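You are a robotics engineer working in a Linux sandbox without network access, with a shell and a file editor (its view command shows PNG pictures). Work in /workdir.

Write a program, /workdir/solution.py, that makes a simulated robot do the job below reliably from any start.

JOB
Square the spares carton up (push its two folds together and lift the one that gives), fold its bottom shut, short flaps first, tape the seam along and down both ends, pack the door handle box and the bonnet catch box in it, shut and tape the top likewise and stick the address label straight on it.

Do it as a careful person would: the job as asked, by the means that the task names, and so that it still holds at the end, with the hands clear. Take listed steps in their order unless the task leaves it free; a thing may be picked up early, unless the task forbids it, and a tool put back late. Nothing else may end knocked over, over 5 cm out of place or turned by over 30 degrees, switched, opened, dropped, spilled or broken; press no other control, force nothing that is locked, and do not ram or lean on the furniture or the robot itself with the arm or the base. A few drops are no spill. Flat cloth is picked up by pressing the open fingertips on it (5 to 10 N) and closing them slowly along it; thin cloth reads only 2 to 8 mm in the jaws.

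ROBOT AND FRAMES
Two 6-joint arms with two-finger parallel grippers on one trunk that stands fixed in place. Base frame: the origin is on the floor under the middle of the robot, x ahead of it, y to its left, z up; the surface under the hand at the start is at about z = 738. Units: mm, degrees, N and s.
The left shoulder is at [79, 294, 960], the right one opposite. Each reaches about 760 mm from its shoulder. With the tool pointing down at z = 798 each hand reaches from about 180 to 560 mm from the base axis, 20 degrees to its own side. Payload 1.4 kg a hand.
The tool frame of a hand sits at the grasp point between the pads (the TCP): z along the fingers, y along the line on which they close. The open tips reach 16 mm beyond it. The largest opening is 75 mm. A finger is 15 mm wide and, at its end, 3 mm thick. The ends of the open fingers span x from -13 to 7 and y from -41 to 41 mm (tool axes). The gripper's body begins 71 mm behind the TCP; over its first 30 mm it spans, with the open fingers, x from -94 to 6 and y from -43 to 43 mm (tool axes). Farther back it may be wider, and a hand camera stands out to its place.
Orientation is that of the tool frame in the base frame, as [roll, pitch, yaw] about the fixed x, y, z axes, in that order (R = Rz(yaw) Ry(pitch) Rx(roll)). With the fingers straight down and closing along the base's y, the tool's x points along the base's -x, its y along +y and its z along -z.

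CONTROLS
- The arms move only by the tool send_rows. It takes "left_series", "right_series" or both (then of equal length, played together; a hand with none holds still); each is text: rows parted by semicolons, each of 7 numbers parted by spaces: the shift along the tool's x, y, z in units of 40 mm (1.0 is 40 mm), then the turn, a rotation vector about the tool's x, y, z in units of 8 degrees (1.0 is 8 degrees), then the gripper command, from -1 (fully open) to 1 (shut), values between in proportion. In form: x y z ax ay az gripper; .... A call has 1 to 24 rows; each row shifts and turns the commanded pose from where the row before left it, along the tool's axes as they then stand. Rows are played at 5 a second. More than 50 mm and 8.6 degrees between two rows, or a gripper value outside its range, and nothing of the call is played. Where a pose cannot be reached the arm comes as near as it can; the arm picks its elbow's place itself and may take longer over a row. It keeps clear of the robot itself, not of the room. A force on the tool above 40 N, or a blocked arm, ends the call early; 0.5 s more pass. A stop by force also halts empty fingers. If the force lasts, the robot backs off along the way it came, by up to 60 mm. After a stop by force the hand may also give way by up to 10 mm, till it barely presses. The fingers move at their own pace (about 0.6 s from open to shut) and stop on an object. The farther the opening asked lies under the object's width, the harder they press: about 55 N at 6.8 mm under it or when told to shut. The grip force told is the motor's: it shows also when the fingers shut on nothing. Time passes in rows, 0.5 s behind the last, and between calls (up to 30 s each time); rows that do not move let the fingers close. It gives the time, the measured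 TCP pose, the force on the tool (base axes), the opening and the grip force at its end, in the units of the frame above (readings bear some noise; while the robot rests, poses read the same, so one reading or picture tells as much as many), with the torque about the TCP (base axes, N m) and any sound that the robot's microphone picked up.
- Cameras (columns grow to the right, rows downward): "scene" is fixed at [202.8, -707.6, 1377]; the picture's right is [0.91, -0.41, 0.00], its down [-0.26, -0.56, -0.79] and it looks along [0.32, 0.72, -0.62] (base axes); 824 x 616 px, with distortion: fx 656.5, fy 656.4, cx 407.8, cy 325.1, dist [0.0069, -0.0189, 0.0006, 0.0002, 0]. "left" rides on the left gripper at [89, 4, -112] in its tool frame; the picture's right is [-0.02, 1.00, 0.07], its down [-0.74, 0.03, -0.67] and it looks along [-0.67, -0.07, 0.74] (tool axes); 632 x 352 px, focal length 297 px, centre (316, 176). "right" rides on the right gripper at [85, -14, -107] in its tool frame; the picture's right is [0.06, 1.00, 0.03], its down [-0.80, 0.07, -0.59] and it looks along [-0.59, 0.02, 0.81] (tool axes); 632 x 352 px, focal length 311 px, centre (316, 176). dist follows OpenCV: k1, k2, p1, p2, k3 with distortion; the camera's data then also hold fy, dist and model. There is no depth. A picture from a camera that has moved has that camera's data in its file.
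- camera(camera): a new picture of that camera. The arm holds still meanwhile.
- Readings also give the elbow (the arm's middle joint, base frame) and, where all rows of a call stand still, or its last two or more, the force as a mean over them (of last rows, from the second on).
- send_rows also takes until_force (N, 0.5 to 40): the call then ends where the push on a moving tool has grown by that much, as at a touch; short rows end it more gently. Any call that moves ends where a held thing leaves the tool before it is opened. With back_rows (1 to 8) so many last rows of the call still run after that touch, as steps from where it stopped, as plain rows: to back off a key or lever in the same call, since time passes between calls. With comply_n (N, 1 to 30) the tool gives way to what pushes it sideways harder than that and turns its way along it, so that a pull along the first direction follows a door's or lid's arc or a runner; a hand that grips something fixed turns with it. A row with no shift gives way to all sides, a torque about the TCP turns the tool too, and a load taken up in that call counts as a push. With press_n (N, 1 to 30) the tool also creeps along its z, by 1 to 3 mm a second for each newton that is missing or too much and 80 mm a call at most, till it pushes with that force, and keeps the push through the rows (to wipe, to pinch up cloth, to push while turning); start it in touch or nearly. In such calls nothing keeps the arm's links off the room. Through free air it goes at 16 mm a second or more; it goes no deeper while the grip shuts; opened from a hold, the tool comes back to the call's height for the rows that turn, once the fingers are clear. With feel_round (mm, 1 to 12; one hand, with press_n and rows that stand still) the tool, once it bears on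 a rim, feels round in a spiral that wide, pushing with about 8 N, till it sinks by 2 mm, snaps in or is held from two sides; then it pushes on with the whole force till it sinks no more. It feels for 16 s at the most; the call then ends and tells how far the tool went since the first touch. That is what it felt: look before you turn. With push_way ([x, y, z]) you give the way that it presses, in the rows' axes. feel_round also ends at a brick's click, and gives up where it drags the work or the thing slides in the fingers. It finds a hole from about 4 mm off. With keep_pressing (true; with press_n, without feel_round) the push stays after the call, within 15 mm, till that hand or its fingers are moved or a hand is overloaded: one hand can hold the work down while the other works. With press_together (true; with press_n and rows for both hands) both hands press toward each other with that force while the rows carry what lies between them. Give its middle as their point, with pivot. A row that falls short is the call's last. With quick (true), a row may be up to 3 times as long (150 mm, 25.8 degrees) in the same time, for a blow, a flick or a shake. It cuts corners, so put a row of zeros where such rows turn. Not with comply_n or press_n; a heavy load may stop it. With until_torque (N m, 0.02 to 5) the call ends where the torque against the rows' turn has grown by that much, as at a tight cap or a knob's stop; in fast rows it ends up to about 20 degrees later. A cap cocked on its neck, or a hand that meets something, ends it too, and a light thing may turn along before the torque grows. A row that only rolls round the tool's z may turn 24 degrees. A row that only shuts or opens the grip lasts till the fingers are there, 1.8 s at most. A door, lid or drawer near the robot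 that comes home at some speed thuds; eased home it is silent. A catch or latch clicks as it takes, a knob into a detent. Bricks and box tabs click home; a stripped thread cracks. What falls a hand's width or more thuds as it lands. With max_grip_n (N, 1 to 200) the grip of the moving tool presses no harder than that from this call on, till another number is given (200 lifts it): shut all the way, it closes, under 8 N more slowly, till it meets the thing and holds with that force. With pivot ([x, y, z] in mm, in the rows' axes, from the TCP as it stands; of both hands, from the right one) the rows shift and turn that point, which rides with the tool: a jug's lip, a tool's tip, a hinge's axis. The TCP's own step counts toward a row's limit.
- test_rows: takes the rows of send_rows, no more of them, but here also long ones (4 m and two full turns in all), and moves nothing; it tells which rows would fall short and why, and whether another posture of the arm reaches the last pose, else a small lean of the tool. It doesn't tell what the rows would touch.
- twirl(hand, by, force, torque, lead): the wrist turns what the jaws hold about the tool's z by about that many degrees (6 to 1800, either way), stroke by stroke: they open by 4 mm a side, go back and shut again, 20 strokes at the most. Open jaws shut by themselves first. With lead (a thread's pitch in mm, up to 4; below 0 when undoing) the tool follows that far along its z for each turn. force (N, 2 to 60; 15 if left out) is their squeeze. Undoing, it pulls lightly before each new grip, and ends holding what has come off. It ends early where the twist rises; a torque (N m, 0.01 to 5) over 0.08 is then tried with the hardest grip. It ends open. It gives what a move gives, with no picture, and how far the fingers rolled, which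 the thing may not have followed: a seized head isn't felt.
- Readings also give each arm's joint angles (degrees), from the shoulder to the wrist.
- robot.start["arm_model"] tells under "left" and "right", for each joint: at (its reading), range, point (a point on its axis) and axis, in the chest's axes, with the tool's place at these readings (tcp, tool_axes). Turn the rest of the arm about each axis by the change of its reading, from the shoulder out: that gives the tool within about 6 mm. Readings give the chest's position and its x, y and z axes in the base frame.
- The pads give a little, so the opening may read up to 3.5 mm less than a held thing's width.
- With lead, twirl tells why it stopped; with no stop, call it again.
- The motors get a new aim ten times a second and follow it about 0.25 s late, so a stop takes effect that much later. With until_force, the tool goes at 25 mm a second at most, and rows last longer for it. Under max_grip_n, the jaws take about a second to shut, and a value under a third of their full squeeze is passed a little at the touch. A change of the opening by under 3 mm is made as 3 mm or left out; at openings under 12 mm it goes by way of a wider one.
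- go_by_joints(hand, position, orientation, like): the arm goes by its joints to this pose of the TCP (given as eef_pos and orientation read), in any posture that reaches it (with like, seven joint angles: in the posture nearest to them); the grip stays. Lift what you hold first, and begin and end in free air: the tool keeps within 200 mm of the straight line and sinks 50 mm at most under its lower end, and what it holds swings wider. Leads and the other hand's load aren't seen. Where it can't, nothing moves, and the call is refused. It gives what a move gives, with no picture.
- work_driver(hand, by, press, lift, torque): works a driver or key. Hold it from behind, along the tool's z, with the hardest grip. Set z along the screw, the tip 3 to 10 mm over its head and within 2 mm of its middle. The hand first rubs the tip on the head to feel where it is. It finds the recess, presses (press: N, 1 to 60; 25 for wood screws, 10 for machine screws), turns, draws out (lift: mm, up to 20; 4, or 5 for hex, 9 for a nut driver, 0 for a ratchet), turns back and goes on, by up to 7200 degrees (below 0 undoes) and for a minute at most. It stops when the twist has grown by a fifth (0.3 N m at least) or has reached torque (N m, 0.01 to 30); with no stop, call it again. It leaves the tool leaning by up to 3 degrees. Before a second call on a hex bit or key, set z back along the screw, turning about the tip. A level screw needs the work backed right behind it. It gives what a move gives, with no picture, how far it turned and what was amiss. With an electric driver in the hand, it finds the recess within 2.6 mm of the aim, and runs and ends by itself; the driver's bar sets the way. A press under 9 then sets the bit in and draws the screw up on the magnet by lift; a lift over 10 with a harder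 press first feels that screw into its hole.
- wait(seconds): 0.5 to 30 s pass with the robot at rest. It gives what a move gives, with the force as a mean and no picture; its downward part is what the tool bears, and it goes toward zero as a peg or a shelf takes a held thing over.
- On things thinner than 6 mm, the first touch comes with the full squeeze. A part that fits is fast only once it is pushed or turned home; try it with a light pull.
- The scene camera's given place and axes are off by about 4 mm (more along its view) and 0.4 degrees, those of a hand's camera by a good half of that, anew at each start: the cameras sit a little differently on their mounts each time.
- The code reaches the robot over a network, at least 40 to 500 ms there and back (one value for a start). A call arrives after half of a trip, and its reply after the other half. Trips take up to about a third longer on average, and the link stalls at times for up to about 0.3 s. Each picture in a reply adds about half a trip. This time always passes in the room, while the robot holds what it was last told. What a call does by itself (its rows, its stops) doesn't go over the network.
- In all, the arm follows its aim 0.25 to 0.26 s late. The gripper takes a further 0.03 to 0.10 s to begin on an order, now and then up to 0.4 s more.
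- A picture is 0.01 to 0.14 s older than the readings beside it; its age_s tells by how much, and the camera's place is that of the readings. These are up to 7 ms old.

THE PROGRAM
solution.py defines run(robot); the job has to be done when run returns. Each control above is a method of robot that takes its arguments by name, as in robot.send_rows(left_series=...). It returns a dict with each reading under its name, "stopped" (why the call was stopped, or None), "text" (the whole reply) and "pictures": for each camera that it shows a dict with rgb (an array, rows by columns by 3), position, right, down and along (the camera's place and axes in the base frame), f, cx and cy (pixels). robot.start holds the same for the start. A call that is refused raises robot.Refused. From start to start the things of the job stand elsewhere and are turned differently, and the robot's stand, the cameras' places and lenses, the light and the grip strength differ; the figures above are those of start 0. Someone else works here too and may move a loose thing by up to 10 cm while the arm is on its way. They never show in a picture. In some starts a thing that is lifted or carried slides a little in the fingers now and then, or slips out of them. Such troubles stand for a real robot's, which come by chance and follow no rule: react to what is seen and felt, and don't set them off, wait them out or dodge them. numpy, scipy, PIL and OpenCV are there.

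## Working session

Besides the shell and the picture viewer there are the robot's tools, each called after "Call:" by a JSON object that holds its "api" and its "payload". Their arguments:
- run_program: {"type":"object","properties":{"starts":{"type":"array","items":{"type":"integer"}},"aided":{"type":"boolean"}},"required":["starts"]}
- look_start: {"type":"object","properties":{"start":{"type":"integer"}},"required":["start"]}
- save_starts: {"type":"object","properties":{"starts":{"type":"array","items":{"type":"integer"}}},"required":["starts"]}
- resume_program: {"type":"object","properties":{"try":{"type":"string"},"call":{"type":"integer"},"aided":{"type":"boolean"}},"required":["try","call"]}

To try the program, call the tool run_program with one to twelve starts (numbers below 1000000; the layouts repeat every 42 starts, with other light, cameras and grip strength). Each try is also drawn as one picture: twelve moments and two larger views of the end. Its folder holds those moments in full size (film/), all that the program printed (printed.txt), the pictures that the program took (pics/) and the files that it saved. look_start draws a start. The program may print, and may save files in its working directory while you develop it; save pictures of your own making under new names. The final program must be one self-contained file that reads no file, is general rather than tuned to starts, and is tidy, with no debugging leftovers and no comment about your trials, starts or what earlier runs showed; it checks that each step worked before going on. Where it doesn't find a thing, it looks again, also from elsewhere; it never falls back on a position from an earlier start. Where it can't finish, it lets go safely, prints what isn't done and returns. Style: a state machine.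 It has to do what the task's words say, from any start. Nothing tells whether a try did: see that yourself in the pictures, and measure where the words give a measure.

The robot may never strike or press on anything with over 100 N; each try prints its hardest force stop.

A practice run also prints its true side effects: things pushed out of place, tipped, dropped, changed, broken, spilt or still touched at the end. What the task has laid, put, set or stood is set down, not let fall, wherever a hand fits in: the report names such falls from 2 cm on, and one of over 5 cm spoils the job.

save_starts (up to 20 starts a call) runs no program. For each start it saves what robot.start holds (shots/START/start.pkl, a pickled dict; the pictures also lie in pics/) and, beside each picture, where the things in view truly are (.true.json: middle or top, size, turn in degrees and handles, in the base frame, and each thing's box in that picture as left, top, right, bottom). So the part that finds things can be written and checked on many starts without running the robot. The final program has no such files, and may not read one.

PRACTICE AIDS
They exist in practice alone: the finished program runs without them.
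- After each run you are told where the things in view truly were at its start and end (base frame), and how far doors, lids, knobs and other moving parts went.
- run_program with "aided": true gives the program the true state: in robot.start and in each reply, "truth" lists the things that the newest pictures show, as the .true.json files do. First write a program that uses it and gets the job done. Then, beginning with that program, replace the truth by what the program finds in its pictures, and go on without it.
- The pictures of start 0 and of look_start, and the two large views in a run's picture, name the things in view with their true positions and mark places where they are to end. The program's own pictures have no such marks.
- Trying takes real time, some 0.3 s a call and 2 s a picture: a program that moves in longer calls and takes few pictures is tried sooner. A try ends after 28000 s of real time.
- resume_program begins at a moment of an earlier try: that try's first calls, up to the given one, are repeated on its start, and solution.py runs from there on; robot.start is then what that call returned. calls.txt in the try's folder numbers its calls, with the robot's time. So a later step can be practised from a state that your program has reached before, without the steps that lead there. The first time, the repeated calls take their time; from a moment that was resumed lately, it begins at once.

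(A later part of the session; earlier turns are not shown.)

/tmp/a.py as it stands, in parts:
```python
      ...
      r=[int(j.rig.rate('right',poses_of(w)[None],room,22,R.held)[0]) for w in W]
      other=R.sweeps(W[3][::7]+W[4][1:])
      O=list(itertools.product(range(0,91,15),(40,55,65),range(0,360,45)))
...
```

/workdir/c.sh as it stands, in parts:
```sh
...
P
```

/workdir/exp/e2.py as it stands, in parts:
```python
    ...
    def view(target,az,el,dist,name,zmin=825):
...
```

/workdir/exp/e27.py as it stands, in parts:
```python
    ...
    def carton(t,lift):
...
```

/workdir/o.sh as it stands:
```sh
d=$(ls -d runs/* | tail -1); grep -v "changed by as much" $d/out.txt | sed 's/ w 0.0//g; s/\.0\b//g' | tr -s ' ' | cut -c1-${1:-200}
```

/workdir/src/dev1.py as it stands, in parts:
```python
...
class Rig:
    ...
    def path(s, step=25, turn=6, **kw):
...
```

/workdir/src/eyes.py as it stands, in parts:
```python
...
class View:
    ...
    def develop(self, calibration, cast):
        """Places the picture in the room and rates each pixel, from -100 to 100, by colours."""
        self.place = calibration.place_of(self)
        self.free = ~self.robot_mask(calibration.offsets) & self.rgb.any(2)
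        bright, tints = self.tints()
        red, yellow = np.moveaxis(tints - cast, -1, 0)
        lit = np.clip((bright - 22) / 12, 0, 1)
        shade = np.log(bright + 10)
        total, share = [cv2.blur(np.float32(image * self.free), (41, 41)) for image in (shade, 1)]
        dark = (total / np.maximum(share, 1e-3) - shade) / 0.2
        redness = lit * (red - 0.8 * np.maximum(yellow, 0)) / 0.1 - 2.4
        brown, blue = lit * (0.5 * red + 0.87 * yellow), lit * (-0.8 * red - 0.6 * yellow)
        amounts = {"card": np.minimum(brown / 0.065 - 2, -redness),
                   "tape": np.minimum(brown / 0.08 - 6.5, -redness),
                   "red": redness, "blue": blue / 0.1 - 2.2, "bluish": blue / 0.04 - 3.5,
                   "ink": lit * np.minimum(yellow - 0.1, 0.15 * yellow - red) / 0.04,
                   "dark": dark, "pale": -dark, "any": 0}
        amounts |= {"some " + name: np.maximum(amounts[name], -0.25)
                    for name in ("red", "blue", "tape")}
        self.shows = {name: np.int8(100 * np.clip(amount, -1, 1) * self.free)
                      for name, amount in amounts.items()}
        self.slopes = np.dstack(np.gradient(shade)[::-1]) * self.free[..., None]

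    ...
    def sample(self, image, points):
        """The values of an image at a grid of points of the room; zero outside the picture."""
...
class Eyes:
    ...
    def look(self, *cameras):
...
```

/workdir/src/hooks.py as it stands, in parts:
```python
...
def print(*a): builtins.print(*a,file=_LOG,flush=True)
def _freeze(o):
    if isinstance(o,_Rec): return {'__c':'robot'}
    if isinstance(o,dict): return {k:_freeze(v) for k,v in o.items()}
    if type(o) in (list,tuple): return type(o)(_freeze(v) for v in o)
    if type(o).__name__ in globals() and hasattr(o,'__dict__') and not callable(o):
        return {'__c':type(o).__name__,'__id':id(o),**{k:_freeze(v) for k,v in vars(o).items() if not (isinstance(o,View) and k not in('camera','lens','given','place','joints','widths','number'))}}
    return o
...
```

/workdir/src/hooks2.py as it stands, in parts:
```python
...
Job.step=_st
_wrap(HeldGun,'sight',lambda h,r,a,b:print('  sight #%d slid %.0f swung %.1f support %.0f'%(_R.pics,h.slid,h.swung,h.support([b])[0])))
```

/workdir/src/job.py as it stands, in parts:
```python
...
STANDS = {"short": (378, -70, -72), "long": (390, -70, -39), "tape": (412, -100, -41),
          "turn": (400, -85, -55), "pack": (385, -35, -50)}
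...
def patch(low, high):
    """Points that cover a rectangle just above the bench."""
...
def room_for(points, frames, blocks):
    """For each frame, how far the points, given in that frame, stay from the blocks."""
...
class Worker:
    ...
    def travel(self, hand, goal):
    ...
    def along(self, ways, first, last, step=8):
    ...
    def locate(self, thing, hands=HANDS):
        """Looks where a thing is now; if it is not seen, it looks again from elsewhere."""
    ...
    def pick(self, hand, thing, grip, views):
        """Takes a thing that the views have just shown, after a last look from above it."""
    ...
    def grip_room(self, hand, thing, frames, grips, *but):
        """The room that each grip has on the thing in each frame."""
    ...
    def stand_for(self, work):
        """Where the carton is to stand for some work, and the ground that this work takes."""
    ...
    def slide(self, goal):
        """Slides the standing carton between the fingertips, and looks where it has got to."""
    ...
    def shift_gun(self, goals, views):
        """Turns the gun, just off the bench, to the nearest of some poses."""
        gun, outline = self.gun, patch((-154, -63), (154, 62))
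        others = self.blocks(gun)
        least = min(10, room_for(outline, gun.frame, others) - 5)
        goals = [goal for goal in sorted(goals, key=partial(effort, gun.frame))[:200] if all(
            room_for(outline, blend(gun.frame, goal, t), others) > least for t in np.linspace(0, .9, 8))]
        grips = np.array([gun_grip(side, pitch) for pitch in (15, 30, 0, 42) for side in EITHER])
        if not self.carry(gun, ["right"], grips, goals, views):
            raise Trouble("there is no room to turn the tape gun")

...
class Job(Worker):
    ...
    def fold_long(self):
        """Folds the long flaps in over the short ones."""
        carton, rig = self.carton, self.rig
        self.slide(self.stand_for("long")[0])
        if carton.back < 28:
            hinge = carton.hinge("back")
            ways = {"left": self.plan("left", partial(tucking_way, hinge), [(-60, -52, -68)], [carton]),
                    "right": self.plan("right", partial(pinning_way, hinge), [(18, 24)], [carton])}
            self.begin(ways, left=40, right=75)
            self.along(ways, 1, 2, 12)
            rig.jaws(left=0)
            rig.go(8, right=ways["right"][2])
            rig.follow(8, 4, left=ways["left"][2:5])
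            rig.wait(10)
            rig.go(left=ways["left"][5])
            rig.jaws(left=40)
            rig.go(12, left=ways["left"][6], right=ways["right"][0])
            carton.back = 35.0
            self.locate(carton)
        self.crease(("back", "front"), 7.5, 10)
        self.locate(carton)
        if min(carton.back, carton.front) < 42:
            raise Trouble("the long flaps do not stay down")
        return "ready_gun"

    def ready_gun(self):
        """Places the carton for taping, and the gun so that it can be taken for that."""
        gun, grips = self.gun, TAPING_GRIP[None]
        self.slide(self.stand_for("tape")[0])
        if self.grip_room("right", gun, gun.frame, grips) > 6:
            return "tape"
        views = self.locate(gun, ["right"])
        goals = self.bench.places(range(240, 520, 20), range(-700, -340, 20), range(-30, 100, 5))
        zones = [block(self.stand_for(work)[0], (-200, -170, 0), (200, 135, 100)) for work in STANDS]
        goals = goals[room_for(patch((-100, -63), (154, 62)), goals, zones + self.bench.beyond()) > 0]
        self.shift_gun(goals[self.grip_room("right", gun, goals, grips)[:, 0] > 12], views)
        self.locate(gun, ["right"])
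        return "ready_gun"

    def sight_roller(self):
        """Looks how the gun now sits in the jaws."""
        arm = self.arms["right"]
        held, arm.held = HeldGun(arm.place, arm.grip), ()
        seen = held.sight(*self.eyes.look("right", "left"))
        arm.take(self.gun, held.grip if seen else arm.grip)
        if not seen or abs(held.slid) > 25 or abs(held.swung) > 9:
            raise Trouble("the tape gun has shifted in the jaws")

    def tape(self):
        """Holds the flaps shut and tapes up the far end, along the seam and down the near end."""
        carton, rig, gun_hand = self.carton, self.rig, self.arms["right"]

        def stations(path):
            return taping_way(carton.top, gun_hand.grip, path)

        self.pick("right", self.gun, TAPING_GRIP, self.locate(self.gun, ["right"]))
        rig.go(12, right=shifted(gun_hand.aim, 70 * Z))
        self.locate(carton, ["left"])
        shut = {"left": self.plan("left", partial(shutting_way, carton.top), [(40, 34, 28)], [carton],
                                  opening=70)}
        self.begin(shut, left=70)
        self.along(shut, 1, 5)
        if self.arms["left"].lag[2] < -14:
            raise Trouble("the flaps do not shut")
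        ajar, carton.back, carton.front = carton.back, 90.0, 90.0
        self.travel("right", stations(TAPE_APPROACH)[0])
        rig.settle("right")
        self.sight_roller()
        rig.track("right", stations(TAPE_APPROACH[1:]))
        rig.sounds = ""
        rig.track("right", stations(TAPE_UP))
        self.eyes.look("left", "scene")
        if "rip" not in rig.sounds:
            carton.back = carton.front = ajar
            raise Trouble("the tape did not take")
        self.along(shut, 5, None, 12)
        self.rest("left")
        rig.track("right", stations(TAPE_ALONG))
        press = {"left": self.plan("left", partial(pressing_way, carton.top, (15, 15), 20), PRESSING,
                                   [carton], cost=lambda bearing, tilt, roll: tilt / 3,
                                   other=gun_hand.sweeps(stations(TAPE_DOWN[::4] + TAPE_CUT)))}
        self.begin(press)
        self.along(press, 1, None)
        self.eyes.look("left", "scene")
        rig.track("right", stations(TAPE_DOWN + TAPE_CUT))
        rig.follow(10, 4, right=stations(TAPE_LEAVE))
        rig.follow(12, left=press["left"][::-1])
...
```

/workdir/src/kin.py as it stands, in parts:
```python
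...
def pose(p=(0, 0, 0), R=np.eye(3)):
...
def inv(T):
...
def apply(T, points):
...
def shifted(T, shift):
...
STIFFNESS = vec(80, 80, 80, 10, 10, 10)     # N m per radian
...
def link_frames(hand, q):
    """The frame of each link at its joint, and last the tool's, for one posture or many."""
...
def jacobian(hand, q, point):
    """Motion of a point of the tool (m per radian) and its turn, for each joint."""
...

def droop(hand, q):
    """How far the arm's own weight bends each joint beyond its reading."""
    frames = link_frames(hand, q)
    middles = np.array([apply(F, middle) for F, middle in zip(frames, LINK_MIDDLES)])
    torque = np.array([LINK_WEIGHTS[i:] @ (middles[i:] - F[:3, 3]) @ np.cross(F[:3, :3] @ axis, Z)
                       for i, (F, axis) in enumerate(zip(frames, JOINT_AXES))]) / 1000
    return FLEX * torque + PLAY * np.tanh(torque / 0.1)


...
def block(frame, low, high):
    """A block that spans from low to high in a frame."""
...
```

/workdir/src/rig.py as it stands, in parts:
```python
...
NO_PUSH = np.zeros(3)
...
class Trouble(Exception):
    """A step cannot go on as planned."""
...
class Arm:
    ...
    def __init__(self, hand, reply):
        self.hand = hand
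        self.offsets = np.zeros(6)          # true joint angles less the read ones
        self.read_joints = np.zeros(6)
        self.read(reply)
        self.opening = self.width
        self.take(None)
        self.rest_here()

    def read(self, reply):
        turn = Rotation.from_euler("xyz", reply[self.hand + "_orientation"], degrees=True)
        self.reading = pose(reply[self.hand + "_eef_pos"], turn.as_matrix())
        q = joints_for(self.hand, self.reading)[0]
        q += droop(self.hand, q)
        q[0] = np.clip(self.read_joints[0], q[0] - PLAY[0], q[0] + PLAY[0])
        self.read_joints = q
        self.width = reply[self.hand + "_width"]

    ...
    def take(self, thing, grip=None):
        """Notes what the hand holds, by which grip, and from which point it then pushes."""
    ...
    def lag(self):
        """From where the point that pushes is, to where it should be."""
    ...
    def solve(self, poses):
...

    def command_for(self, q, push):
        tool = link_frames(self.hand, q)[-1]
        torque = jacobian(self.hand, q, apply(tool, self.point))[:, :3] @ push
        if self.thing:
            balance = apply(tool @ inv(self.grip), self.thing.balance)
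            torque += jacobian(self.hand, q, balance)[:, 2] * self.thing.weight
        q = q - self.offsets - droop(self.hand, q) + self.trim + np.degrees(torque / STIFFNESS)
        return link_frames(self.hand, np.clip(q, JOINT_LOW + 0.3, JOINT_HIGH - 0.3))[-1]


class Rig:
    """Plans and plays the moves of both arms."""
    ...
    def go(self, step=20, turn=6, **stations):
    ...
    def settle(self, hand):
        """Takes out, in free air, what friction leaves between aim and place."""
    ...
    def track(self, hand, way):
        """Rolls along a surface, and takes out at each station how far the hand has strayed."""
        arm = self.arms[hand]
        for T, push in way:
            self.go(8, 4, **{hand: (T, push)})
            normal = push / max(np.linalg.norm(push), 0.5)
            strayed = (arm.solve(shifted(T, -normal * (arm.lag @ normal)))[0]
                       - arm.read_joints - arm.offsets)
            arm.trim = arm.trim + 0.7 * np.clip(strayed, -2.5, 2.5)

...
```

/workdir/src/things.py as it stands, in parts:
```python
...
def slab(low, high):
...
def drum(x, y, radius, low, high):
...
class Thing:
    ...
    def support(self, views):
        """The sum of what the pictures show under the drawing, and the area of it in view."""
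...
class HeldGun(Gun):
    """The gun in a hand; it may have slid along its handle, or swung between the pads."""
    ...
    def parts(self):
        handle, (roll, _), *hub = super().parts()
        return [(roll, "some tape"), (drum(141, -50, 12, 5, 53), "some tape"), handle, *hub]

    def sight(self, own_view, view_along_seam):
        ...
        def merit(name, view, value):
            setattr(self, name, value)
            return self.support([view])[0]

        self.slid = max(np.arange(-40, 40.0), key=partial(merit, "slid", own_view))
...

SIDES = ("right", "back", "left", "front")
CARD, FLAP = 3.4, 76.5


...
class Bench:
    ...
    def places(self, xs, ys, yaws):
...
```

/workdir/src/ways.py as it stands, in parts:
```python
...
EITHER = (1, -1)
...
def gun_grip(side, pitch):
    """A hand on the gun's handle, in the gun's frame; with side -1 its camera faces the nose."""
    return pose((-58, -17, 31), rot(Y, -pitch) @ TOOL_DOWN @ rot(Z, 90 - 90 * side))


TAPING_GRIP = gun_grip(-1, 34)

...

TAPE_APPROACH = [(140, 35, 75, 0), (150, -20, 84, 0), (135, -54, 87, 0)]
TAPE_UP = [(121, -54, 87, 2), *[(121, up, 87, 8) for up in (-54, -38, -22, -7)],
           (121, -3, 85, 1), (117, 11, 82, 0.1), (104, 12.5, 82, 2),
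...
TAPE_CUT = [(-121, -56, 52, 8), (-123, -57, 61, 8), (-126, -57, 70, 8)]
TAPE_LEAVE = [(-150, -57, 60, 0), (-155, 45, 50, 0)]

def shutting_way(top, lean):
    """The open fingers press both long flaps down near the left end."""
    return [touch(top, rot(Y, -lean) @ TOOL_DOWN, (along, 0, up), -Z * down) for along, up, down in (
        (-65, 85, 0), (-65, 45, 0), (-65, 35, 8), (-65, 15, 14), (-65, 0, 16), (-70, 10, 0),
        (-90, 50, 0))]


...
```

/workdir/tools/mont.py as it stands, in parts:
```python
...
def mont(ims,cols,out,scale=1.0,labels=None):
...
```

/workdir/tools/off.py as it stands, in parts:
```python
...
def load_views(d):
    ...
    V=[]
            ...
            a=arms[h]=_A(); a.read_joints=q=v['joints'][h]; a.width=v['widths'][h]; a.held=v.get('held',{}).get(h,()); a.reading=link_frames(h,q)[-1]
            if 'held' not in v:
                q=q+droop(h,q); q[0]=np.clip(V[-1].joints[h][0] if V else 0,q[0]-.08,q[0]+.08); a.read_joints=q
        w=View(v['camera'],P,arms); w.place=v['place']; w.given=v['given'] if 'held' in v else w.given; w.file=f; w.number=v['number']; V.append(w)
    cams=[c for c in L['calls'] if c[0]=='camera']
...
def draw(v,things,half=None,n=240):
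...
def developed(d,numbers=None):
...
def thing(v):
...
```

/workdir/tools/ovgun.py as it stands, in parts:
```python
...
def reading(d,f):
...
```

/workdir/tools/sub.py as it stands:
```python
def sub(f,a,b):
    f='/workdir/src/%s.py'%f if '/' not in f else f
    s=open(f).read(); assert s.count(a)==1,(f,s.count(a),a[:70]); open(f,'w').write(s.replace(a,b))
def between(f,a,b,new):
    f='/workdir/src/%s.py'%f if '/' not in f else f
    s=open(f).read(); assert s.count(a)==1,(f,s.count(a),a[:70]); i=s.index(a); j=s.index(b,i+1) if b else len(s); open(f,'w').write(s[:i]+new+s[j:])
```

View /workdir/v/a.png

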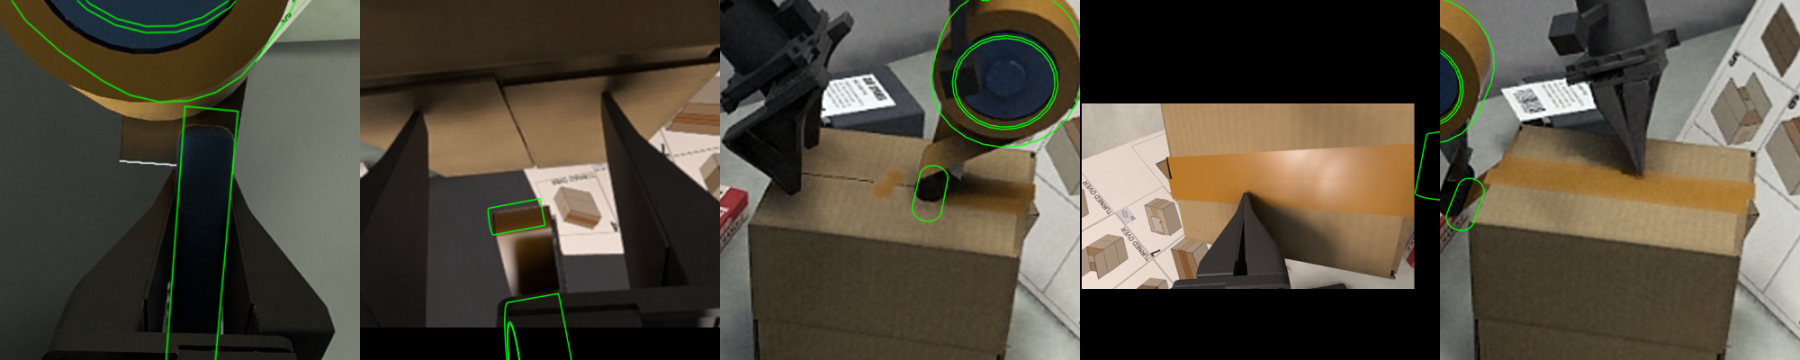

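```bash
cd /workdir
python3 - <<'E'
exec(open('/workdir/tools/sub.py').read())
sub('kin','''def droop(hand, q):
    """How far the arm's own weight bends each joint beyond its reading."""''','''def droop(hand, q, load=0):
    """How far the arm's own weight and a load on the motors bend each joint beyond its reading."""''')
sub('kin','''JOINT_AXES))]) / 1000
''','''JOINT_AXES))]) / 1000 - load
''')
sub('rig','''        self.read_joints = np.zeros(6)
        self.read(reply)
        self.opening = self.width
        self.take(None)
''','''        self.read_joints, self.push = np.zeros(6), NO_PUSH
        self.take(None)
        self.read(reply)
        self.opening = self.width
''')
sub('rig','q += droop(self.hand, q)','q += droop(self.hand, q, self.load(q, self.push))')
between('rig','    def command_for(self','        return link_frames(self.hand, np.clip','''    def load(self, q, push):
        """The motors' torque for a push and for the weight of what is held."""
        tool = link_frames(self.hand, q)[-1]
        torque = jacobian(self.hand, q, apply(tool, self.point))[:, :3] @ push
        if self.thing:
            balance = apply(tool @ inv(self.grip), self.thing.balance)
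            torque += jacobian(self.hand, q, balance)[:, 2] * self.thing.weight
        return torque

    def command_for(self, q, push):
        load = self.load(q, push)
        q = q - self.offsets - droop(self.hand, q, load) + self.trim + np.degrees(load / STIFFNESS)
''')
sub('rig','''            strayed = (arm.solve(shifted(T, -normal * (arm.lag @ normal)))[0]
                       - arm.read_joints - arm.offsets)
''','''            given = normal * (arm.lag @ normal)
            if np.linalg.norm(arm.lag - given) > 45:
                raise Trouble(f"the {hand} hand has strayed from its way")
            strayed = arm.solve(shifted(T, -given))[0] - arm.read_joints - arm.offsets
''')
between('things','''        handle, (roll, _), *hub''','''

SIDES = (''','''        return [(np.vstack([drum(141, -50, 12, 5, 53), drum(90, -35, 12, 5, 53)]), "some tape")]

    def sight(self, view):
        """Fits both values to a view along the seam, and tells whether the roller was seen."""
        def merit(name, value):
            setattr(self, name, value)
            return self.support([view])[0] - 2 * beyond(self)

        def beyond(gun):
            strip = apply(gun.frame, np.mgrid[156:166:1.0, -50:-49, 5:53][:, :, 0].T)
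            return np.maximum(view.sample(view.shows["tape"], strip), 0).sum() / 100

        for _ in range(2):
            self.swung = max(np.arange(-20, 20, 0.3), key=partial(merit, "swung"))
            self.slid = max(np.arange(-35, 35.0), key=partial(merit, "slid"))
        return self.support([view])[0] > 100
''')
sub('things','''            return self.support([view])[0] - 2 * beyond(self)

        def beyond(gun):
            strip = apply(gun.frame, np.mgrid[156:166:1.0, -50:-49, 5:53][:, :, 0].T)
            return np.maximum(view.sample(view.shows["tape"], strip), 0).sum() / 100
''','''            return self.support([view])[0]
''')
sub('things','''        return [(np.vstack([drum(141, -50, 12, 5, 53), drum(90, -35, 12, 5, 53)]), "some tape")]''','''        return [(slab((100, -50, -5), (175, -50, 63)), "no tape"),
                (np.vstack([drum(141, -50, 12, 5, 53), drum(110, -40, 12, 5, 53)]), "some tape")]''')
sub('eyes','''        self.shows = {''','''        amounts["no tape"] = np.minimum(-amounts["tape"], 0)
        self.shows = {''')
sub('job','held.sight(*self.eyes.look("right", "left"))','held.sight(*self.eyes.look("left"))')
sub('hooks2','lambda h,r,a,b:','lambda h,r,b:')
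between('ways','TAPE_UP =','TAPE_LEAVE =','''TAPE_UP = [(121, -54, 87, 2), (121, -54, 87, 5), (121, -36, 87, 5), (121, -18, 87, 4.5),
           (121, -6, 86, 2.5), (118, 6, 84, 0.8), (107, 12.5, 84, 1.5), (98, 12.5, 85, 7),
           *[(along, 12.5, 85, 9) for along in (82, 64, 46, 28)]]
TAPE_ALONG = [(28 - 19 * i, 12.5, 85 - 7 * i, 9 - i / 3) for i in range(7)]
TAPE_DOWN = [(-95, 12.5, 42, 4), (-104, 12.5, 42, 1.5), (-117, 10.5, 42, 0.2), (-122, -8, 42, 1),
             (-121, -14, 42, 3.5), *[(-121, up, 42, 5) for up in (-27, -41, -55)]]
TAPE_CUT = [(-121, -57, 52, 5), (-123, -58, 61, 5), (-126, -59, 70, 5)]
''')
sub('job','(15, 15), 20)','(15, 15), 15)')
E
cat > /tmp/g.py <<'E'
exec(open('/workdir/tools/off.py').read()); exec(open('/workdir/src/ways.py').read())
for d,n in (('051',51),('054',9)):
    L,V=developed(d,[n]); v=V[n]; v.held['right']=(); v.develop(L['cal'],L['end']['eyes']['casts']['left'])
    h=HeldGun(link_frames('right',v.joints['right']+L['cal'].offsets['right'])[-1],TAPING_GRIP); print(h.sight(v),h.slid,h.swung,h.support([v]))
E
python3 /tmp/g.py; python3 mk.py v r='051*':7 s=turn
```

```text
True 2.0 -4.099999999999962 (np.float64(396.39000000000004), np.int64(2110))
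True 4.0 -4.399999999999963 (np.float64(564.41), np.int64(2011))
resume 051_start13 ready_gun 649.8 call ['372', '649.8', 's', 'wait']
```

Call:
{"api": "resume_program", "payload": {"try": "051_start13", "call": 372, "aided": true}}

```text
start 13: the program ran to its end; ended at 731 s after 47 calls; force stops 0; side effects: none; picture: runs/055_start13/film.png
truly, at the start (base frame, mm): spares carton middle [394.0, -155.0, 740.0], turned -100.0 degrees; door handle box middle [347.0, 103.0, 755.0], turned -130.0 degrees; spares carton inside top [350.0, -148.0, 817.0], turned -100.0 degrees; bonnet catch box middle [358.0, 258.0, 756.0], turned 29.0 degrees; address label middle [545.0, 205.0, 814.0], turned -101.0 degrees; spares carton left bottom flap middle [316.0, -111.0, 747.0], turned to 0.0 degrees (shut 90.0, open 0.0); spares carton front bottom flap middle [307.0, -140.0, 740.0], turned to 0.0 degrees (shut 90.0, open 0.0); label feeder middle [571.0, 199.0, 776.0], turned -101.0 degrees; spares carton left wall middle [399.0, -126.0, 747.0], turned to 2.0 degrees (shut 90.0, open 0.0); spares carton back bottom flap middle [281.0, -288.0, 749.0], turned to 0.0 degrees (shut 90.0, open 0.0); spares carton right bottom flap middle [280.0, -318.0, 743.0], turned to -0.0 degrees (shut 90.0, open 0.0); spares carton back wall middle [368.0, -303.0, 749.0], turned to 178.0 degrees (shut 90.0, open 0.0); spares carton left top flap middle [483.0, -140.0, 747.0], turned to 0.0 degrees (shut 90.0, open 0.0); spares carton front top flap middle [482.0, -171.0, 740.0], turned to 0.0 degrees (shut 90.0, open 0.0); spares carton right wall middle [363.0, -333.0, 743.0], turned to 2.0 degrees (shut 90.0, open 0.0); spares carton back top flap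 middle [456.0, -318.0, 749.0], turned to 0.0 degrees (shut 90.0, open 0.0)
truly, at the end (base frame, mm): spares carton middle [366.0, -160.0, 865.0], turned -42.0 degrees; door handle box middle [335.0, 118.0, 755.0], turned -142.0 degrees; spares carton inside top [417.0, -103.0, 910.0], turned -42.0 degrees; bonnet catch box middle [358.0, 258.0, 756.0], turned 29.0 degrees; address label middle [545.0, 205.0, 814.0], turned -101.0 degrees; blue tape gun middle [537.0, -541.0, 767.0], turned 62.0 degrees; spares carton right wall middle [499.0, -176.0, 865.0], turned to 87.6 degrees (shut 90.0, open 0.0); spares carton right bottom flap middle [472.0, -149.0, 911.0], turned to 91.0 degrees (shut 90.0, open 0.0); spares carton left wall middle [340.0, -33.0, 865.0], turned to 87.6 degrees (shut 90.0, open 0.0); spares carton left bottom flap middle [367.0, -60.0, 913.0], turned to 88.7 degrees (shut 90.0, open 0.0); spares carton right top flap middle [499.0, -176.0, 780.0], turned to 0.0 degrees (shut 90.0, open 0.0); spares carton front bottom flap middle [386.0, -137.0, 939.0], turned to 52.9 degrees (shut 90.0, open 0.0); spares carton front top flap middle [366.0, -160.0, 776.0], turned to 0.6 degrees (shut 90.0, open 0.0); medium grille slat middle [469.0, -878.0, 758.0], turned -88.0 degrees; spares carton left top flap middle [340.0, -33.0, 780.0], turned to -0.0 degrees (shut 90.0, open 0.0); spares carton back bottom flap middle [453.0, -72.0, 939.0], turned to 53.0 degrees (shut 90.0, open 0.0)
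truly, parts that move: spares carton left bottom flap turns from 90 (shut) to 0 (open) degrees: 0 at the start, 0 to 88.8 on the way, 88.7 at the end; spares carton front bottom flap turns from 90 (shut) to 0 (open) degrees: 0 at the start, 0 to 53 on the way, 52.9 at the end; spares carton left wall turns from 90 (shut) to 0 (open) degrees: 2 at the start, 2 to 88.1 on the way, 87.6 at the end; spares carton back bottom flap turns from 90 (shut) to 0 (open) degrees: 0 at the start, 0 to 53 on the way, 53 at the end; spares carton right bottom flap turns from 90 (shut) to 0 (open) degrees: -0 at the start, -0 to 91 on the way, 91 at the end; spares carton back wall turns from 90 (shut) to 0 (open) degrees: 178 at the start, 91.9 to 178 on the way, 92.4 at the end; spares carton left top flap turns from 90 (shut) to 0 (open) degrees: 0 at the start, 0 to 0 on the way, -0 at the end; spares carton front top flap turns from 90 (shut) to 0 (open) degrees: 0 at the start, 0 to 0.6 on the way, 0.6 at the end
```

```bash
cd /workdir && sh o.sh | tail -n +19
```

```text
 t712 r [ 344 -365 -11] lag [ 1 -2 4] w0 bb53 fb53
2 ready_gun t714 cpu4
3 tape t715 cpu4
 see tape g #6 (541 -522 64) err [ 0 10 0] 1 0.85
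TROUBLE tape the right hand cannot reach that pose
CRASH NoRoom('the right hand cannot reach that pose') _st:2281 step:2178 tape:2037 pick:1628 travel:1571 travel:510
```

```bash
cd /workdir && sh o.sh | sed -n 14,19p; sh c.sh t700:712 gun; sh c.sh t704:723 gun 052
```

```text
 t700 r [ 359 -335 -155] lag [-4 2 -8] w48 bb53 fb53
 t700 r [ 356 -335 -165] lag [-1 2 1] w48 bb53 fb53
 t704 r [ 441 -160 -136] lag [ 2 1 11] w22 bb53 fb53
TROUBLE tape stopped in row 6 (right hand): the held thing left the tool; the commanded pose is now the measured one
 t709 l [-134 -26 182] lag [ 1 -2 3] w0 bb53 fb53
 t712 r [ 344 -365 -11] lag [ 1 -2 4] w0 bb53 fb53
29 send 700.3 r1 (448 -606 774) F(-1 -1 3) w47.6 g0   | 482 -555 771 29.0 6 
30 send 701.3 r1 (448 -605 773) F(-1 1 2) w21.8 g60   | 484 -555 771 29.0 6 
31 send 702.1 r1 (448 -605 773) F(-0 1 4) w21.8 g60   | 484 -555 771 29.0 6 
32 send 703.5 r4 (447 -600 790) F(-1 -1 -5) w21.8 g61   | 483 -551 787 29.0 6 
33 send 705.6 r6 (456 -599 879) F(0 1 -1) w0.0 g47  stopped in row 6 (right hand): the held thing left | 533 -540 769 60.0 1 
34 send 706.6 l1 (332 -53 1067) F(1 1 -1) w0.0 g46   | 537 -541 767 62.0 0 
35 send 708.6 l7 (283 -43 1115) F(1 -0 -0) w0.0 g46   | 537 -541 767 62.0 0 
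36 go_b 709.4   | 537 -541 767 62.0 0 
37 send 710.2 r1 (454 -598 876) F(-1 1 -0) w0.0 g46   | 537 -541 767 62.0 0 
32 send 705.1 r4 (448 -598 790) F(2 0 -4) w21.8 g60   | 483 -550 786 29.0 6 
33 send 706.9 r6 (449 -599 859) F(1 0 -4) w21.8 g60   | 483 -551 856 29.0 6 
34 send 707.8 l1 (333 -60 1064) F(0 1 -0) w0.0 g46   | 483 -551 856 29.0 6 
35 wait 708.9   | 483 -551 856 29.0 6 
37 wait 710.1   | 483 -551 856 29.0 6 
39 send 712.8 l1 (334 -60 1064) F(1 -0 -1) w69.9 g0   | 483 -551 856 29.0 6 
40 send 716.4 l15 (358 -59 1019) F(1 -2 0) w69.9 g0   | 483 -551 856 29.0 6 
41 send 720.0 l15 (348 -52 937) F(-3 4 21) w69.4 g0   | 483 -551 856 29.0 6 
42 send 722.1 r24 (488 -557 936) F(1 -0 0) w0.0 g46 thud stopped in row 4 (right hand): the held thing left | 527 -533 767 57.0 0 
```

```bash
cd /workdir && python3 - <<'E'
exec(open('/workdir/tools/sub.py').read())
sub('ways','pose((-58, -17, 31)','pose((-64, -17, 26)')
sub('ways','gun_grip(-1, 34)','gun_grip(-1, 24)')
between('job','    def ready_gun(self)','    def sight_roller','''    def take_gun(self):
        """Places the carton for taping and takes the gun up, which may have to be turned first."""
        gun, grips = self.gun, TAPING_GRIP[None]
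        self.slide(self.stand_for("tape")[0])
        views = self.locate(gun, ["right"])
        if self.grip_room("right", gun, gun.frame, grips) > 4:
            self.pick("right", gun, TAPING_GRIP, views)
            return "tape"
        goals = self.bench.places(range(240, 520, 20), range(-700, -340, 20), range(-30, 100, 5))
        zones = [block(self.stand_for(work)[0], (-200, -170, 0), (200, 135, 100)) for work in STANDS]
        goals = goals[room_for(patch((-100, -63), (154, 62)), goals, zones + self.bench.beyond()) > 0]
        self.shift_gun(goals[self.grip_room("right", gun, goals, grips)[:, 0] > 12], views)
        return "take_gun"

''')
sub('job','''        self.pick("right", self.gun, TAPING_GRIP, self.locate(self.gun, ["right"]))
        rig.go(12, right=shifted(gun_hand.aim, 70 * Z))
''','')
sub('job','''        self.travel("right", stations(TAPE_APPROACH)[0])''','''        rig.go(12, right=shifted(gun_hand.aim, 40 * Z))
        self.travel("right", stations(TAPE_APPROACH)[0])''')
sub('job','[gun_grip(side, pitch) for pitch in (15, 30, 0, 42) for side in EITHER]','''[gun_grip(*grip) for grip in ((-1, 24), (1, 15), (1, 30), (-1, 5), (1, 0), (1, 42))]''')
s=open('src/job.py').read().replace('"ready_gun"','"take_gun"'); open('src/job.py','w').write(s)
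E
sed -i 's/W\[3\]\[::7\]/W[3][::4]/' /tmp/a.py; python3 /tmp/a.py; python3 mk.py v r='051*':7:take_gun s=turn
```

```text
395 -85 -49: -50: R23(3) L2 | -47: R16(3) L12 | -44: R9(3) L18 | -41: R4(3) L28 | -38: R0(3) L30 | 
415 -45 -44: -50: R29(3) L-5 | -47: R30(3) L-2 | -44: R26(3) L5 | -41: R20(3) L12 | -38: R16(3) L23 | 
415 -85 -47: -50: R29(3) L-1 | -47: R31(3) L7 | -44: R26(3) L12 | -41: R20(3) L26 | -38: R15(3) L30 | 
415 -150 -52: -50: R30(3) L11 | -47: R31(4) L17 | -44: R29(4) L18 | -41: R26(3) L30 | -38: R20(3) L33 | 
415 -210 -55: -50: R25(4) L12 | -47: R22(4) L12 | -44: R19(3) L12 | -41: R15(3) L18 | -38: R12(3) L18 | 
450 -85 -45: -50: R34(3) L-6 | -47: R34(4) L0 | -44: R34(4) L5 | -41: R34(4) L12 | -38: R34(4) L28 | 
450 -170 -50: -50: R34(4) L10 | -47: R31(4) L12 | -44: R27(3) L12 | -41: R23(3) L13 | -38: R19(3) L18 | 
480 -120 -45: -50: R34(4) L-5 | -47: R34(4) L-4 | -44: R34(4) L9 | -41: R34(4) L12 | -38: R31(3) L18 | 
resume 051_start13 ready_gun 649.8 call ['372', '649.8', 's', 'wait']
```

Call:
{"api": "resume_program", "payload": {"try": "051_start13", "call": 372, "aided": true}}

```text
start 13: the program ran to its end; ended at 745 s after 58 calls; force stops 0; side effects: parcel back bottom is still touched; parcel front bottom is still touched; parcel gun is still touched; picture: runs/056_start13/film.png
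truly, at the start (base frame, mm): spares carton middle [394.0, -155.0, 740.0], turned -100.0 degrees; door handle box middle [347.0, 103.0, 755.0], turned -130.0 degrees; spares carton inside top [350.0, -148.0, 817.0], turned -100.0 degrees; bonnet catch box middle [358.0, 258.0, 756.0], turned 29.0 degrees; address label middle [545.0, 205.0, 814.0], turned -101.0 degrees; spares carton left bottom flap middle [316.0, -111.0, 747.0], turned to 0.0 degrees (shut 90.0, open 0.0); spares carton front bottom flap middle [307.0, -140.0, 740.0], turned to 0.0 degrees (shut 90.0, open 0.0); label feeder middle [571.0, 199.0, 776.0], turned -101.0 degrees; spares carton left wall middle [399.0, -126.0, 747.0], turned to 2.0 degrees (shut 90.0, open 0.0); spares carton back bottom flap middle [281.0, -288.0, 749.0], turned to 0.0 degrees (shut 90.0, open 0.0); spares carton right bottom flap middle [280.0, -318.0, 743.0], turned to -0.0 degrees (shut 90.0, open 0.0); spares carton back wall middle [368.0, -303.0, 749.0], turned to 178.0 degrees (shut 90.0, open 0.0); spares carton left top flap middle [483.0, -140.0, 747.0], turned to 0.0 degrees (shut 90.0, open 0.0); spares carton front top flap middle [482.0, -171.0, 740.0], turned to 0.0 degrees (shut 90.0, open 0.0); spares carton right wall middle [363.0, -333.0, 743.0], turned to 2.0 degrees (shut 90.0, open 0.0); spares carton back top flap middle [456.0, -318.0, 749.0], turned to 0.0 degrees (shut 90.0, open 0.0)
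truly, at the end (base frame, mm): spares carton middle [365.0, -161.0, 865.0], turned -42.0 degrees; door handle box middle [335.0, 118.0, 755.0], turned -142.0 degrees; spares carton inside top [417.0, -104.0, 910.0], turned -42.0 degrees; bonnet catch box middle [358.0, 258.0, 756.0], turned 29.0 degrees; address label middle [545.0, 205.0, 814.0], turned -101.0 degrees; spares carton left bottom flap middle [367.0, -62.0, 912.0], turned to 90.1 degrees (shut 90.0, open 0.0); spares carton left wall middle [339.0, -35.0, 865.0], turned to 87.5 degrees (shut 90.0, open 0.0); blue tape gun middle [507.0, -212.0, 1040.0], turned -53.0 degrees; spares carton front bottom flap middle [391.0, -133.0, 915.0], turned to 90.3 degrees (shut 90.0, open 0.0); spares carton back bottom flap middle [447.0, -79.0, 915.0], turned to 90.3 degrees (shut 90.0, open 0.0); spares carton back wall middle [472.0, -51.0, 865.0], turned to 92.5 degrees (shut 90.0, open 0.0); spares carton left top flap middle [339.0, -35.0, 780.0], turned to -0.0 degrees (shut 90.0, open 0.0); spares carton right bottom flap middle [471.0, -151.0, 911.0], turned to 91.0 degrees (shut 90.0, open 0.0); spares carton front top flap middle [366.0, -160.0, 776.0], turned to 1.9 degrees (shut 90.0, open 0.0); spares carton right wall middle [499.0, -177.0, 865.0], turned to 87.5 degrees (shut 90.0, open 0.0); spares carton right top flap middle [499.0, -177.0, 780.0], turned to 0.0 degrees (shut 90.0, open 0.0)
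truly, parts that move: spares carton left bottom flap turns from 90 (shut) to 0 (open) degrees: 0 at the start, 0 to 90.1 on the way, 90.1 at the end; spares carton front bottom flap turns from 90 (shut) to 0 (open) degrees: 0 at the start, 0 to 90.3 on the way, 90.3 at the end; spares carton left wall turns from 90 (shut) to 0 (open) degrees: 2 at the start, 2 to 88.2 on the way, 87.5 at the end; spares carton back bottom flap turns from 90 (shut) to 0 (open) degrees: 0 at the start, 0 to 90.3 on the way, 90.3 at the end; spares carton right bottom flap turns from 90 (shut) to 0 (open) degrees: -0 at the start, -0 to 91 on the way, 91 at the end; spares carton back wall turns from 90 (shut) to 0 (open) degrees: 178 at the start, 91.8 to 178 on the way, 92.5 at the end; spares carton left top flap turns from 90 (shut) to 0 (open) degrees: 0 at the start, 0 to 0 on the way, -0 at the end; spares carton front top flap turns from 90 (shut) to 0 (open) degrees: 0 at the start, 0 to 1.9 on the way, 1.9 at the end
```

```bash
cd /workdir && sh o.sh | tail -n +10 | sed 's/ w22//; s/ bb53 fb53//' | grep -v 'heard: rip$'
```

```text
 t694 r [ 351 -342 78] lag [-1 0 -2] w48
 see tape g #5 (492 -543 31) err [5 5 0] 0.8 0.67
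 see tape g #5 (492 -543 31) err [5 5 0] 0.7 0.67
 t698 r [ 352 -342 12] lag [-1 1 0] w48
 t699 r [ 350 -342 11] lag [1 0 1] w48
 t703 r [ 443 -160 53] lag [0 0 2]
1 tape t704 cpu4
 see carton #7 (412 -100 -41) err [-1 -2 0] -0.2 skew 88/88 rblf 90/91 54/53 90/89 54/53 0.89
 choose left (40,)
 t717 l [-76 -2 8] lag [11 2 -8] w69 
 t719 r [ 442 -163 -90] lag [0 0 5] 
 t728 r [141 1 37] lag [-1 -1 -2] 
 sight #8 slid 15 swung -0.8 support 667
 t732 r [148 1 -15] lag [ 2 -1 -5] 
 t734 r [135 -1 -52] lag [ 0 1 -2] 
 t735 r [121 -2 -57] lag [0 2 3] 
 t736 r [119 -1 -56] lag [2 1 2] 
 t737 r [119 -3 -41] lag [2 3 5] 
 t738 r [120 -2 -21] lag [1 2 3] 
 t739 r [120 -1 -6] lag [1 1 0] 
 t740 r [114 7 12] lag [ 4 -7 -6] 
 t741 r [113 -1 12] lag [-6 1 1] 
 t742 r [117 -26 -14] lag [-19 26 26] 
 t743 r [115 -26 -21] lag [-33 26 33] 
 t744 r [113 -23 -19] lag [-49 23 32] 
TROUBLE tape the right hand has strayed from its way
CRASH Trouble('the right hand has strayed from its way') _st:2280 step:2177 tape:2051 track:444
```

```bash
cd /workdir && cat > /tmp/g.py <<'E'
exec(open('/workdir/tools/off.py').read()); exec(open('/workdir/src/ways.py').read()); ims=[]
for d,n in (('056',8),('054',9),('051',51)):
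    L,V=developed(d,[n]); v=V[n]; v.held['right']=(); v.develop(L['cal'],L['end']['eyes']['casts']['left'])
    h=HeldGun(link_frames('right',v.joints['right']+L['cal'].offsets['right'])[-1],TAPING_GRIP if d>'055' else pose((6,0,5))@gun_grip(-1,34)); 
    class P: middle=apply(h.frame,h.point); parts=lambda s:[]
    a=draw(v,[P(),h],70,300); print(h.sight(v),h.slid,h.swung,h.support([v])); v.rgb=np.dstack([np.uint8(v.shows['tape'].astype(int)+110)]*3); ims+=[a,draw(v,[P(),h],70,300)]
mont(ims,6,'v/a.png',0.8)
E
python3 /tmp/g.py
```

```text
True 7.0 0.4000000000000483 (np.float64(722.18), np.int64(3112))
True 4.0 -4.399999999999963 (np.float64(564.41), np.int64(2011))
True 2.0 -4.099999999999962 (np.float64(396.39000000000004), np.int64(2110))
```

View /workdir/v/a.png

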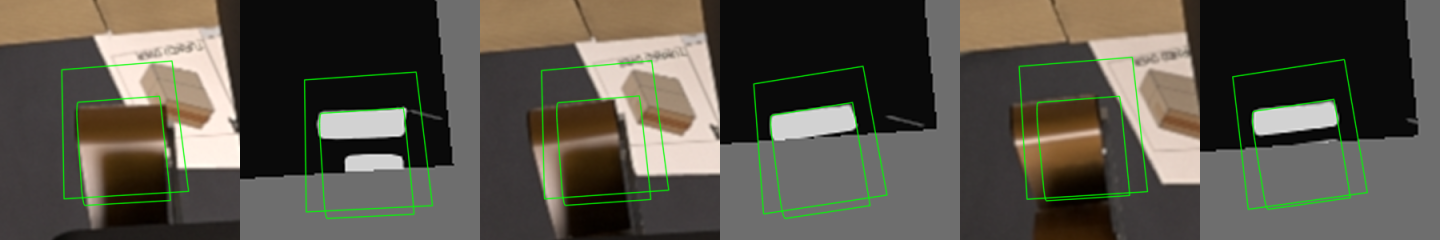

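```bash
cd /workdir && python3 - <<'E'
exec(open('/workdir/tools/off.py').read()); exec(open('/workdir/src/ways.py').read())
L,V=developed('056',[8]); v=V[8]
for n,k,r in L['calls']:
    if 726<r.get('clock',0)<731: print(n,r['clock'],r['right_eef_pos'],r['right_orientation'],r['left_eef_pos'],r['left_orientation'])
print(v.joints['left'],[w['joints']['left'] for w in L['views'] if w['number']==8], v.held['right'])
print(L['snaps'][1][2]['rig']['arms']['right']['grip']-TAPING_GRIP)
h=HeldGun(link_frames('right',v.joints['right']+L['cal'].offsets['right'])[-1],TAPING_GRIP); C=thing(L['end']['carton']); print(apply(inv(C.top)@h.frame,h.point))
for h.slid in range(-4,20,2): print(h.slid,round(h.support([v])[0]),end='; ')
E
```

```text
send_rows 727.4 [505.8, -184.4, 1163.2] [-149.7, 64.9, -104.5] [345.5, -52.2, 934.4] [178.8, 40.0, 133.1]
send_rows 728.2 [503.6, -183.5, 1165.3] [-148.7, 65.1, -103.4] [345.4, -52.4, 934.3] [178.8, 40.0, 133.0]
wait 729.3 [503.7, -183.6, 1165.0] [-148.7, 65.1, -103.5] [345.4, -52.4, 934.3] [178.8, 40.0, 133.0]
[-52.4  16.1 104.1  20.9   4.7  -4.1] [array([-52.4,  15.5, 103.8,  20.3,   4.8,  -4.1])] ()
[[0. 0. 0. 0.]
 [0. 0. 0. 0.]
 [0. 0. 0. 0.]
 [0. 0. 0. 0.]]
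[138.5  -3.8  28.8]
-4 603; -2 623; 0 641; 2 659; 4 677; 6 697; 8 672; 10 528; 12 364; 14 205; 16 41; 18 -119; 
```

```bash
cd /workdir && python3 - <<'E'
exec(open('/workdir/tools/sub.py').read())
s=open('tools/off.py').read().replace("if 'held' not in v:","if int(os.path.basename(d)[:3])<49:").replace("if 'held' in v else","if int(os.path.basename(d)[:3])>=49 else"); open('tools/off.py','w').write(s)
sub('hooks',"'widths','number'","'widths','held','number'")
between('job','''        self.along(shut, 1, 5)''','''        rig.track("right", stations(TAPE_APPROACH[1:]))''','''        rig.go(12, right=shifted(gun_hand.aim, 40 * Z))
        self.travel("right", stations(TAPE_APPROACH)[0])
        rig.settle("right")
        self.sight_roller()
        self.along(shut, 1, 5)
        if self.arms["left"].lag[2] < -20:
            raise Trouble("the flaps do not shut")
        ajar, carton.back, carton.front = carton.back, 90.0, 90.0
''')
sub('things','drum(141, -50, 12, 5, 53), drum(110','drum(141, -50, 10, 5, 53), drum(110')
sub('ways','[(140, 35, 75, 0), (150, -20, 84, 0)','[(150, 70, 75, 0), (150, -20, 84, 0)')
sub('ways','(118, 6, 84, 0.8), (107, 12.5, 84, 1.5), (98, 12.5, 85, 7)','(119, 7, 84, 1), (107, 17, 84, 0.2), (100, 12.5, 85, 2),\n           (94, 12.5, 85, 7)')
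sub('ways','(-65, 85, 0), (-65, 45, 0)','(-65, 100, 0), (-65, 45, 0)')
E
python3 mk.py v r='051*':7:take_gun s=turn
```

```text
resume 051_start13 ready_gun 649.8 call ['372', '649.8', 's', 'wait']
```

Call:
{"api": "resume_program", "payload": {"try": "051_start13", "call": 372, "aided": true}}

```text
start 13: the program ran to its end; ended at 776 s after 81 calls; force stops 0; side effects: parcel back bottom is still touched; parcel gun is still touched; picture: runs/057_start13/film.png
truly, at the start (base frame, mm): spares carton middle [394.0, -155.0, 740.0], turned -100.0 degrees; door handle box middle [347.0, 103.0, 755.0], turned -130.0 degrees; spares carton inside top [350.0, -148.0, 817.0], turned -100.0 degrees; bonnet catch box middle [358.0, 258.0, 756.0], turned 29.0 degrees; address label middle [545.0, 205.0, 814.0], turned -101.0 degrees; spares carton left bottom flap middle [316.0, -111.0, 747.0], turned to 0.0 degrees (shut 90.0, open 0.0); spares carton front bottom flap middle [307.0, -140.0, 740.0], turned to 0.0 degrees (shut 90.0, open 0.0); label feeder middle [571.0, 199.0, 776.0], turned -101.0 degrees; spares carton left wall middle [399.0, -126.0, 747.0], turned to 2.0 degrees (shut 90.0, open 0.0); spares carton back bottom flap middle [281.0, -288.0, 749.0], turned to 0.0 degrees (shut 90.0, open 0.0); spares carton right bottom flap middle [280.0, -318.0, 743.0], turned to -0.0 degrees (shut 90.0, open 0.0); spares carton back wall middle [368.0, -303.0, 749.0], turned to 178.0 degrees (shut 90.0, open 0.0); spares carton left top flap middle [483.0, -140.0, 747.0], turned to 0.0 degrees (shut 90.0, open 0.0); spares carton front top flap middle [482.0, -171.0, 740.0], turned to 0.0 degrees (shut 90.0, open 0.0); spares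 carton right wall middle [363.0, -333.0, 743.0], turned to 2.0 degrees (shut 90.0, open 0.0); spares carton back top flap middle [456.0, -318.0, 749.0], turned to 0.0 degrees (shut 90.0, open 0.0)
truly, at the end (base frame, mm): spares carton middle [366.0, -160.0, 865.0], turned -42.0 degrees; door handle box middle [335.0, 118.0, 755.0], turned -142.0 degrees; spares carton inside top [417.0, -103.0, 910.0], turned -42.0 degrees; bonnet catch box middle [358.0, 258.0, 756.0], turned 29.0 degrees; address label middle [545.0, 205.0, 814.0], turned -101.0 degrees; spares carton back bottom flap middle [448.0, -79.0, 915.0], turned to 90.3 degrees (shut 90.0, open 0.0); spares carton front bottom flap middle [391.0, -132.0, 915.0], turned to 90.3 degrees (shut 90.0, open 0.0); spares carton right bottom flap middle [472.0, -150.0, 911.0], turned to 90.9 degrees (shut 90.0, open 0.0); spares carton left bottom flap middle [367.0, -60.0, 912.0], turned to 90.1 degrees (shut 90.0, open 0.0); blue tape gun middle [288.0, 9.0, 1060.0], turned -40.0 degrees; spares carton back wall middle [473.0, -50.0, 865.0], turned to 92.5 degrees (shut 90.0, open 0.0); spares carton right wall middle [499.0, -177.0, 865.0], turned to 87.5 degrees (shut 90.0, open 0.0); spares carton left wall middle [340.0, -34.0, 865.0], turned to 87.5 degrees (shut 90.0, open 0.0); spares carton right top flap middle [499.0, -177.0, 780.0], turned to 0.0 degrees (shut 90.0, open 0.0); spares carton front top flap middle [366.0, -160.0, 776.0], turned to 1.6 degrees (shut 90.0, open 0.0); spares carton left top flap middle [340.0, -34.0, 780.0], turned to -0.0 degrees (shut 90.0, open 0.0)
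truly, parts that move: spares carton left bottom flap turns from 90 (shut) to 0 (open) degrees: 0 at the start, 0 to 90.1 on the way, 90.1 at the end; spares carton front bottom flap turns from 90 (shut) to 0 (open) degrees: 0 at the start, 0 to 90.4 on the way, 90.3 at the end; spares carton left wall turns from 90 (shut) to 0 (open) degrees: 2 at the start, 2 to 88.2 on the way, 87.5 at the end; spares carton back bottom flap turns from 90 (shut) to 0 (open) degrees: 0 at the start, 0 to 90.3 on the way, 90.3 at the end; spares carton right bottom flap turns from 90 (shut) to 0 (open) degrees: -0 at the start, -0 to 91 on the way, 90.9 at the end; spares carton back wall turns from 90 (shut) to 0 (open) degrees: 178 at the start, 91.8 to 178 on the way, 92.5 at the end; spares carton left top flap turns from 90 (shut) to 0 (open) degrees: 0 at the start, 0 to 0 on the way, -0 at the end; spares carton front top flap turns from 90 (shut) to 0 (open) degrees: 0 at the start, 0 to 2.4 on the way, 1.6 at the end
```

```bash
cd /workdir && sh o.sh | tail -n +16 | sed 's/ w22//; s/ bb53 fb53//' | grep -v 'heard: rip$'
```

```text
1 tape t704 cpu4
 see carton #7 (412 -99 -41) err [-2 -1 0] -0.3 skew 88/88 rblf 90/91 54/53 90/89 54/53 0.88
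 choose left (40,)
 t716 r [ 444 -165 -90] lag [-1 2 4]
 t725 r [151 0 70] lag [-1 0 0]
 sight #8 slid 5 swung -0.2 support 558
 t730 l [-77 -1 7] lag [12 1 -7] w69 ft2
 t734 r [146 1 -16] lag [ 4 -1 -4] ft2
 t735 r [134 0 -53] lag [ 1 0 -1] ft2
 t736 r [122 -3 -57] lag [-1 3 3] ft2
 t737 r [119 -2 -57] lag [2 2 3] ft2
 t738 r [119 -3 -42] lag [2 3 6] ft2
 t740 r [120 -2 -17] lag [ 1 2 -1] ft2
 t740 r [120 2 -7] lag [ 1 -2 1] ft2
 t742 r [107 3 8] lag [12 -3 -1] ft2
 t742 r [107 2 21] lag [ 0 -2 -4] ft2
 t744 r [95 -8 8] lag [5 8 5] ft2
 t745 r [94 -5 8] lag [0 5 5] ft2
 t746 r [93 -1 9] lag [-11 1 4] ft2
 t747 r [74 3 9] lag [-10 -3 4] ft2
 t748 r [49 1 9] lag [-3 -1 3] ft2
 t749 r [28 2 9] lag [ 0 -2 3] ft2
 t754 l [-92 2 46] lag [ 2 -2 4] w70 ft2
 t757 r [27 1 9] lag [ 1 -1 3] ft2
 t758 r [-1 -1 10] lag [10 1 3] ft2
 t760 r [-13 0 10] lag [3 0 3] ft2
 t761 r [-32 -2 10] lag [3 2 2] ft2
 t762 r [-50 -3 10] lag [2 3 3] 
 t763 r [-68 0 10] lag [1 0 3] 
 t764 r [-87 0 10] lag [1 0 3] 
 choose left (45, 25, 135)
 ! 772.9 the left forearm leant on something, up to 5 N
 t773 l [15 19 5] lag [ 0 -4 -2] w0 
 t776 r [-93 -2 9] lag [-2 2 3] 
 ! 776.3 right hand out of reach, approached as far as the arm can: row 1 (row 1: the arm would meet the other arm; short by 6 mm and 1 degrees)
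TROUBLE tape a pose was out of reach
CRASH Trouble('a pose was out of reach') _st:2281 step:2178 tape:2066 track:440 go:420 g:2256 follow:417 play:370
```

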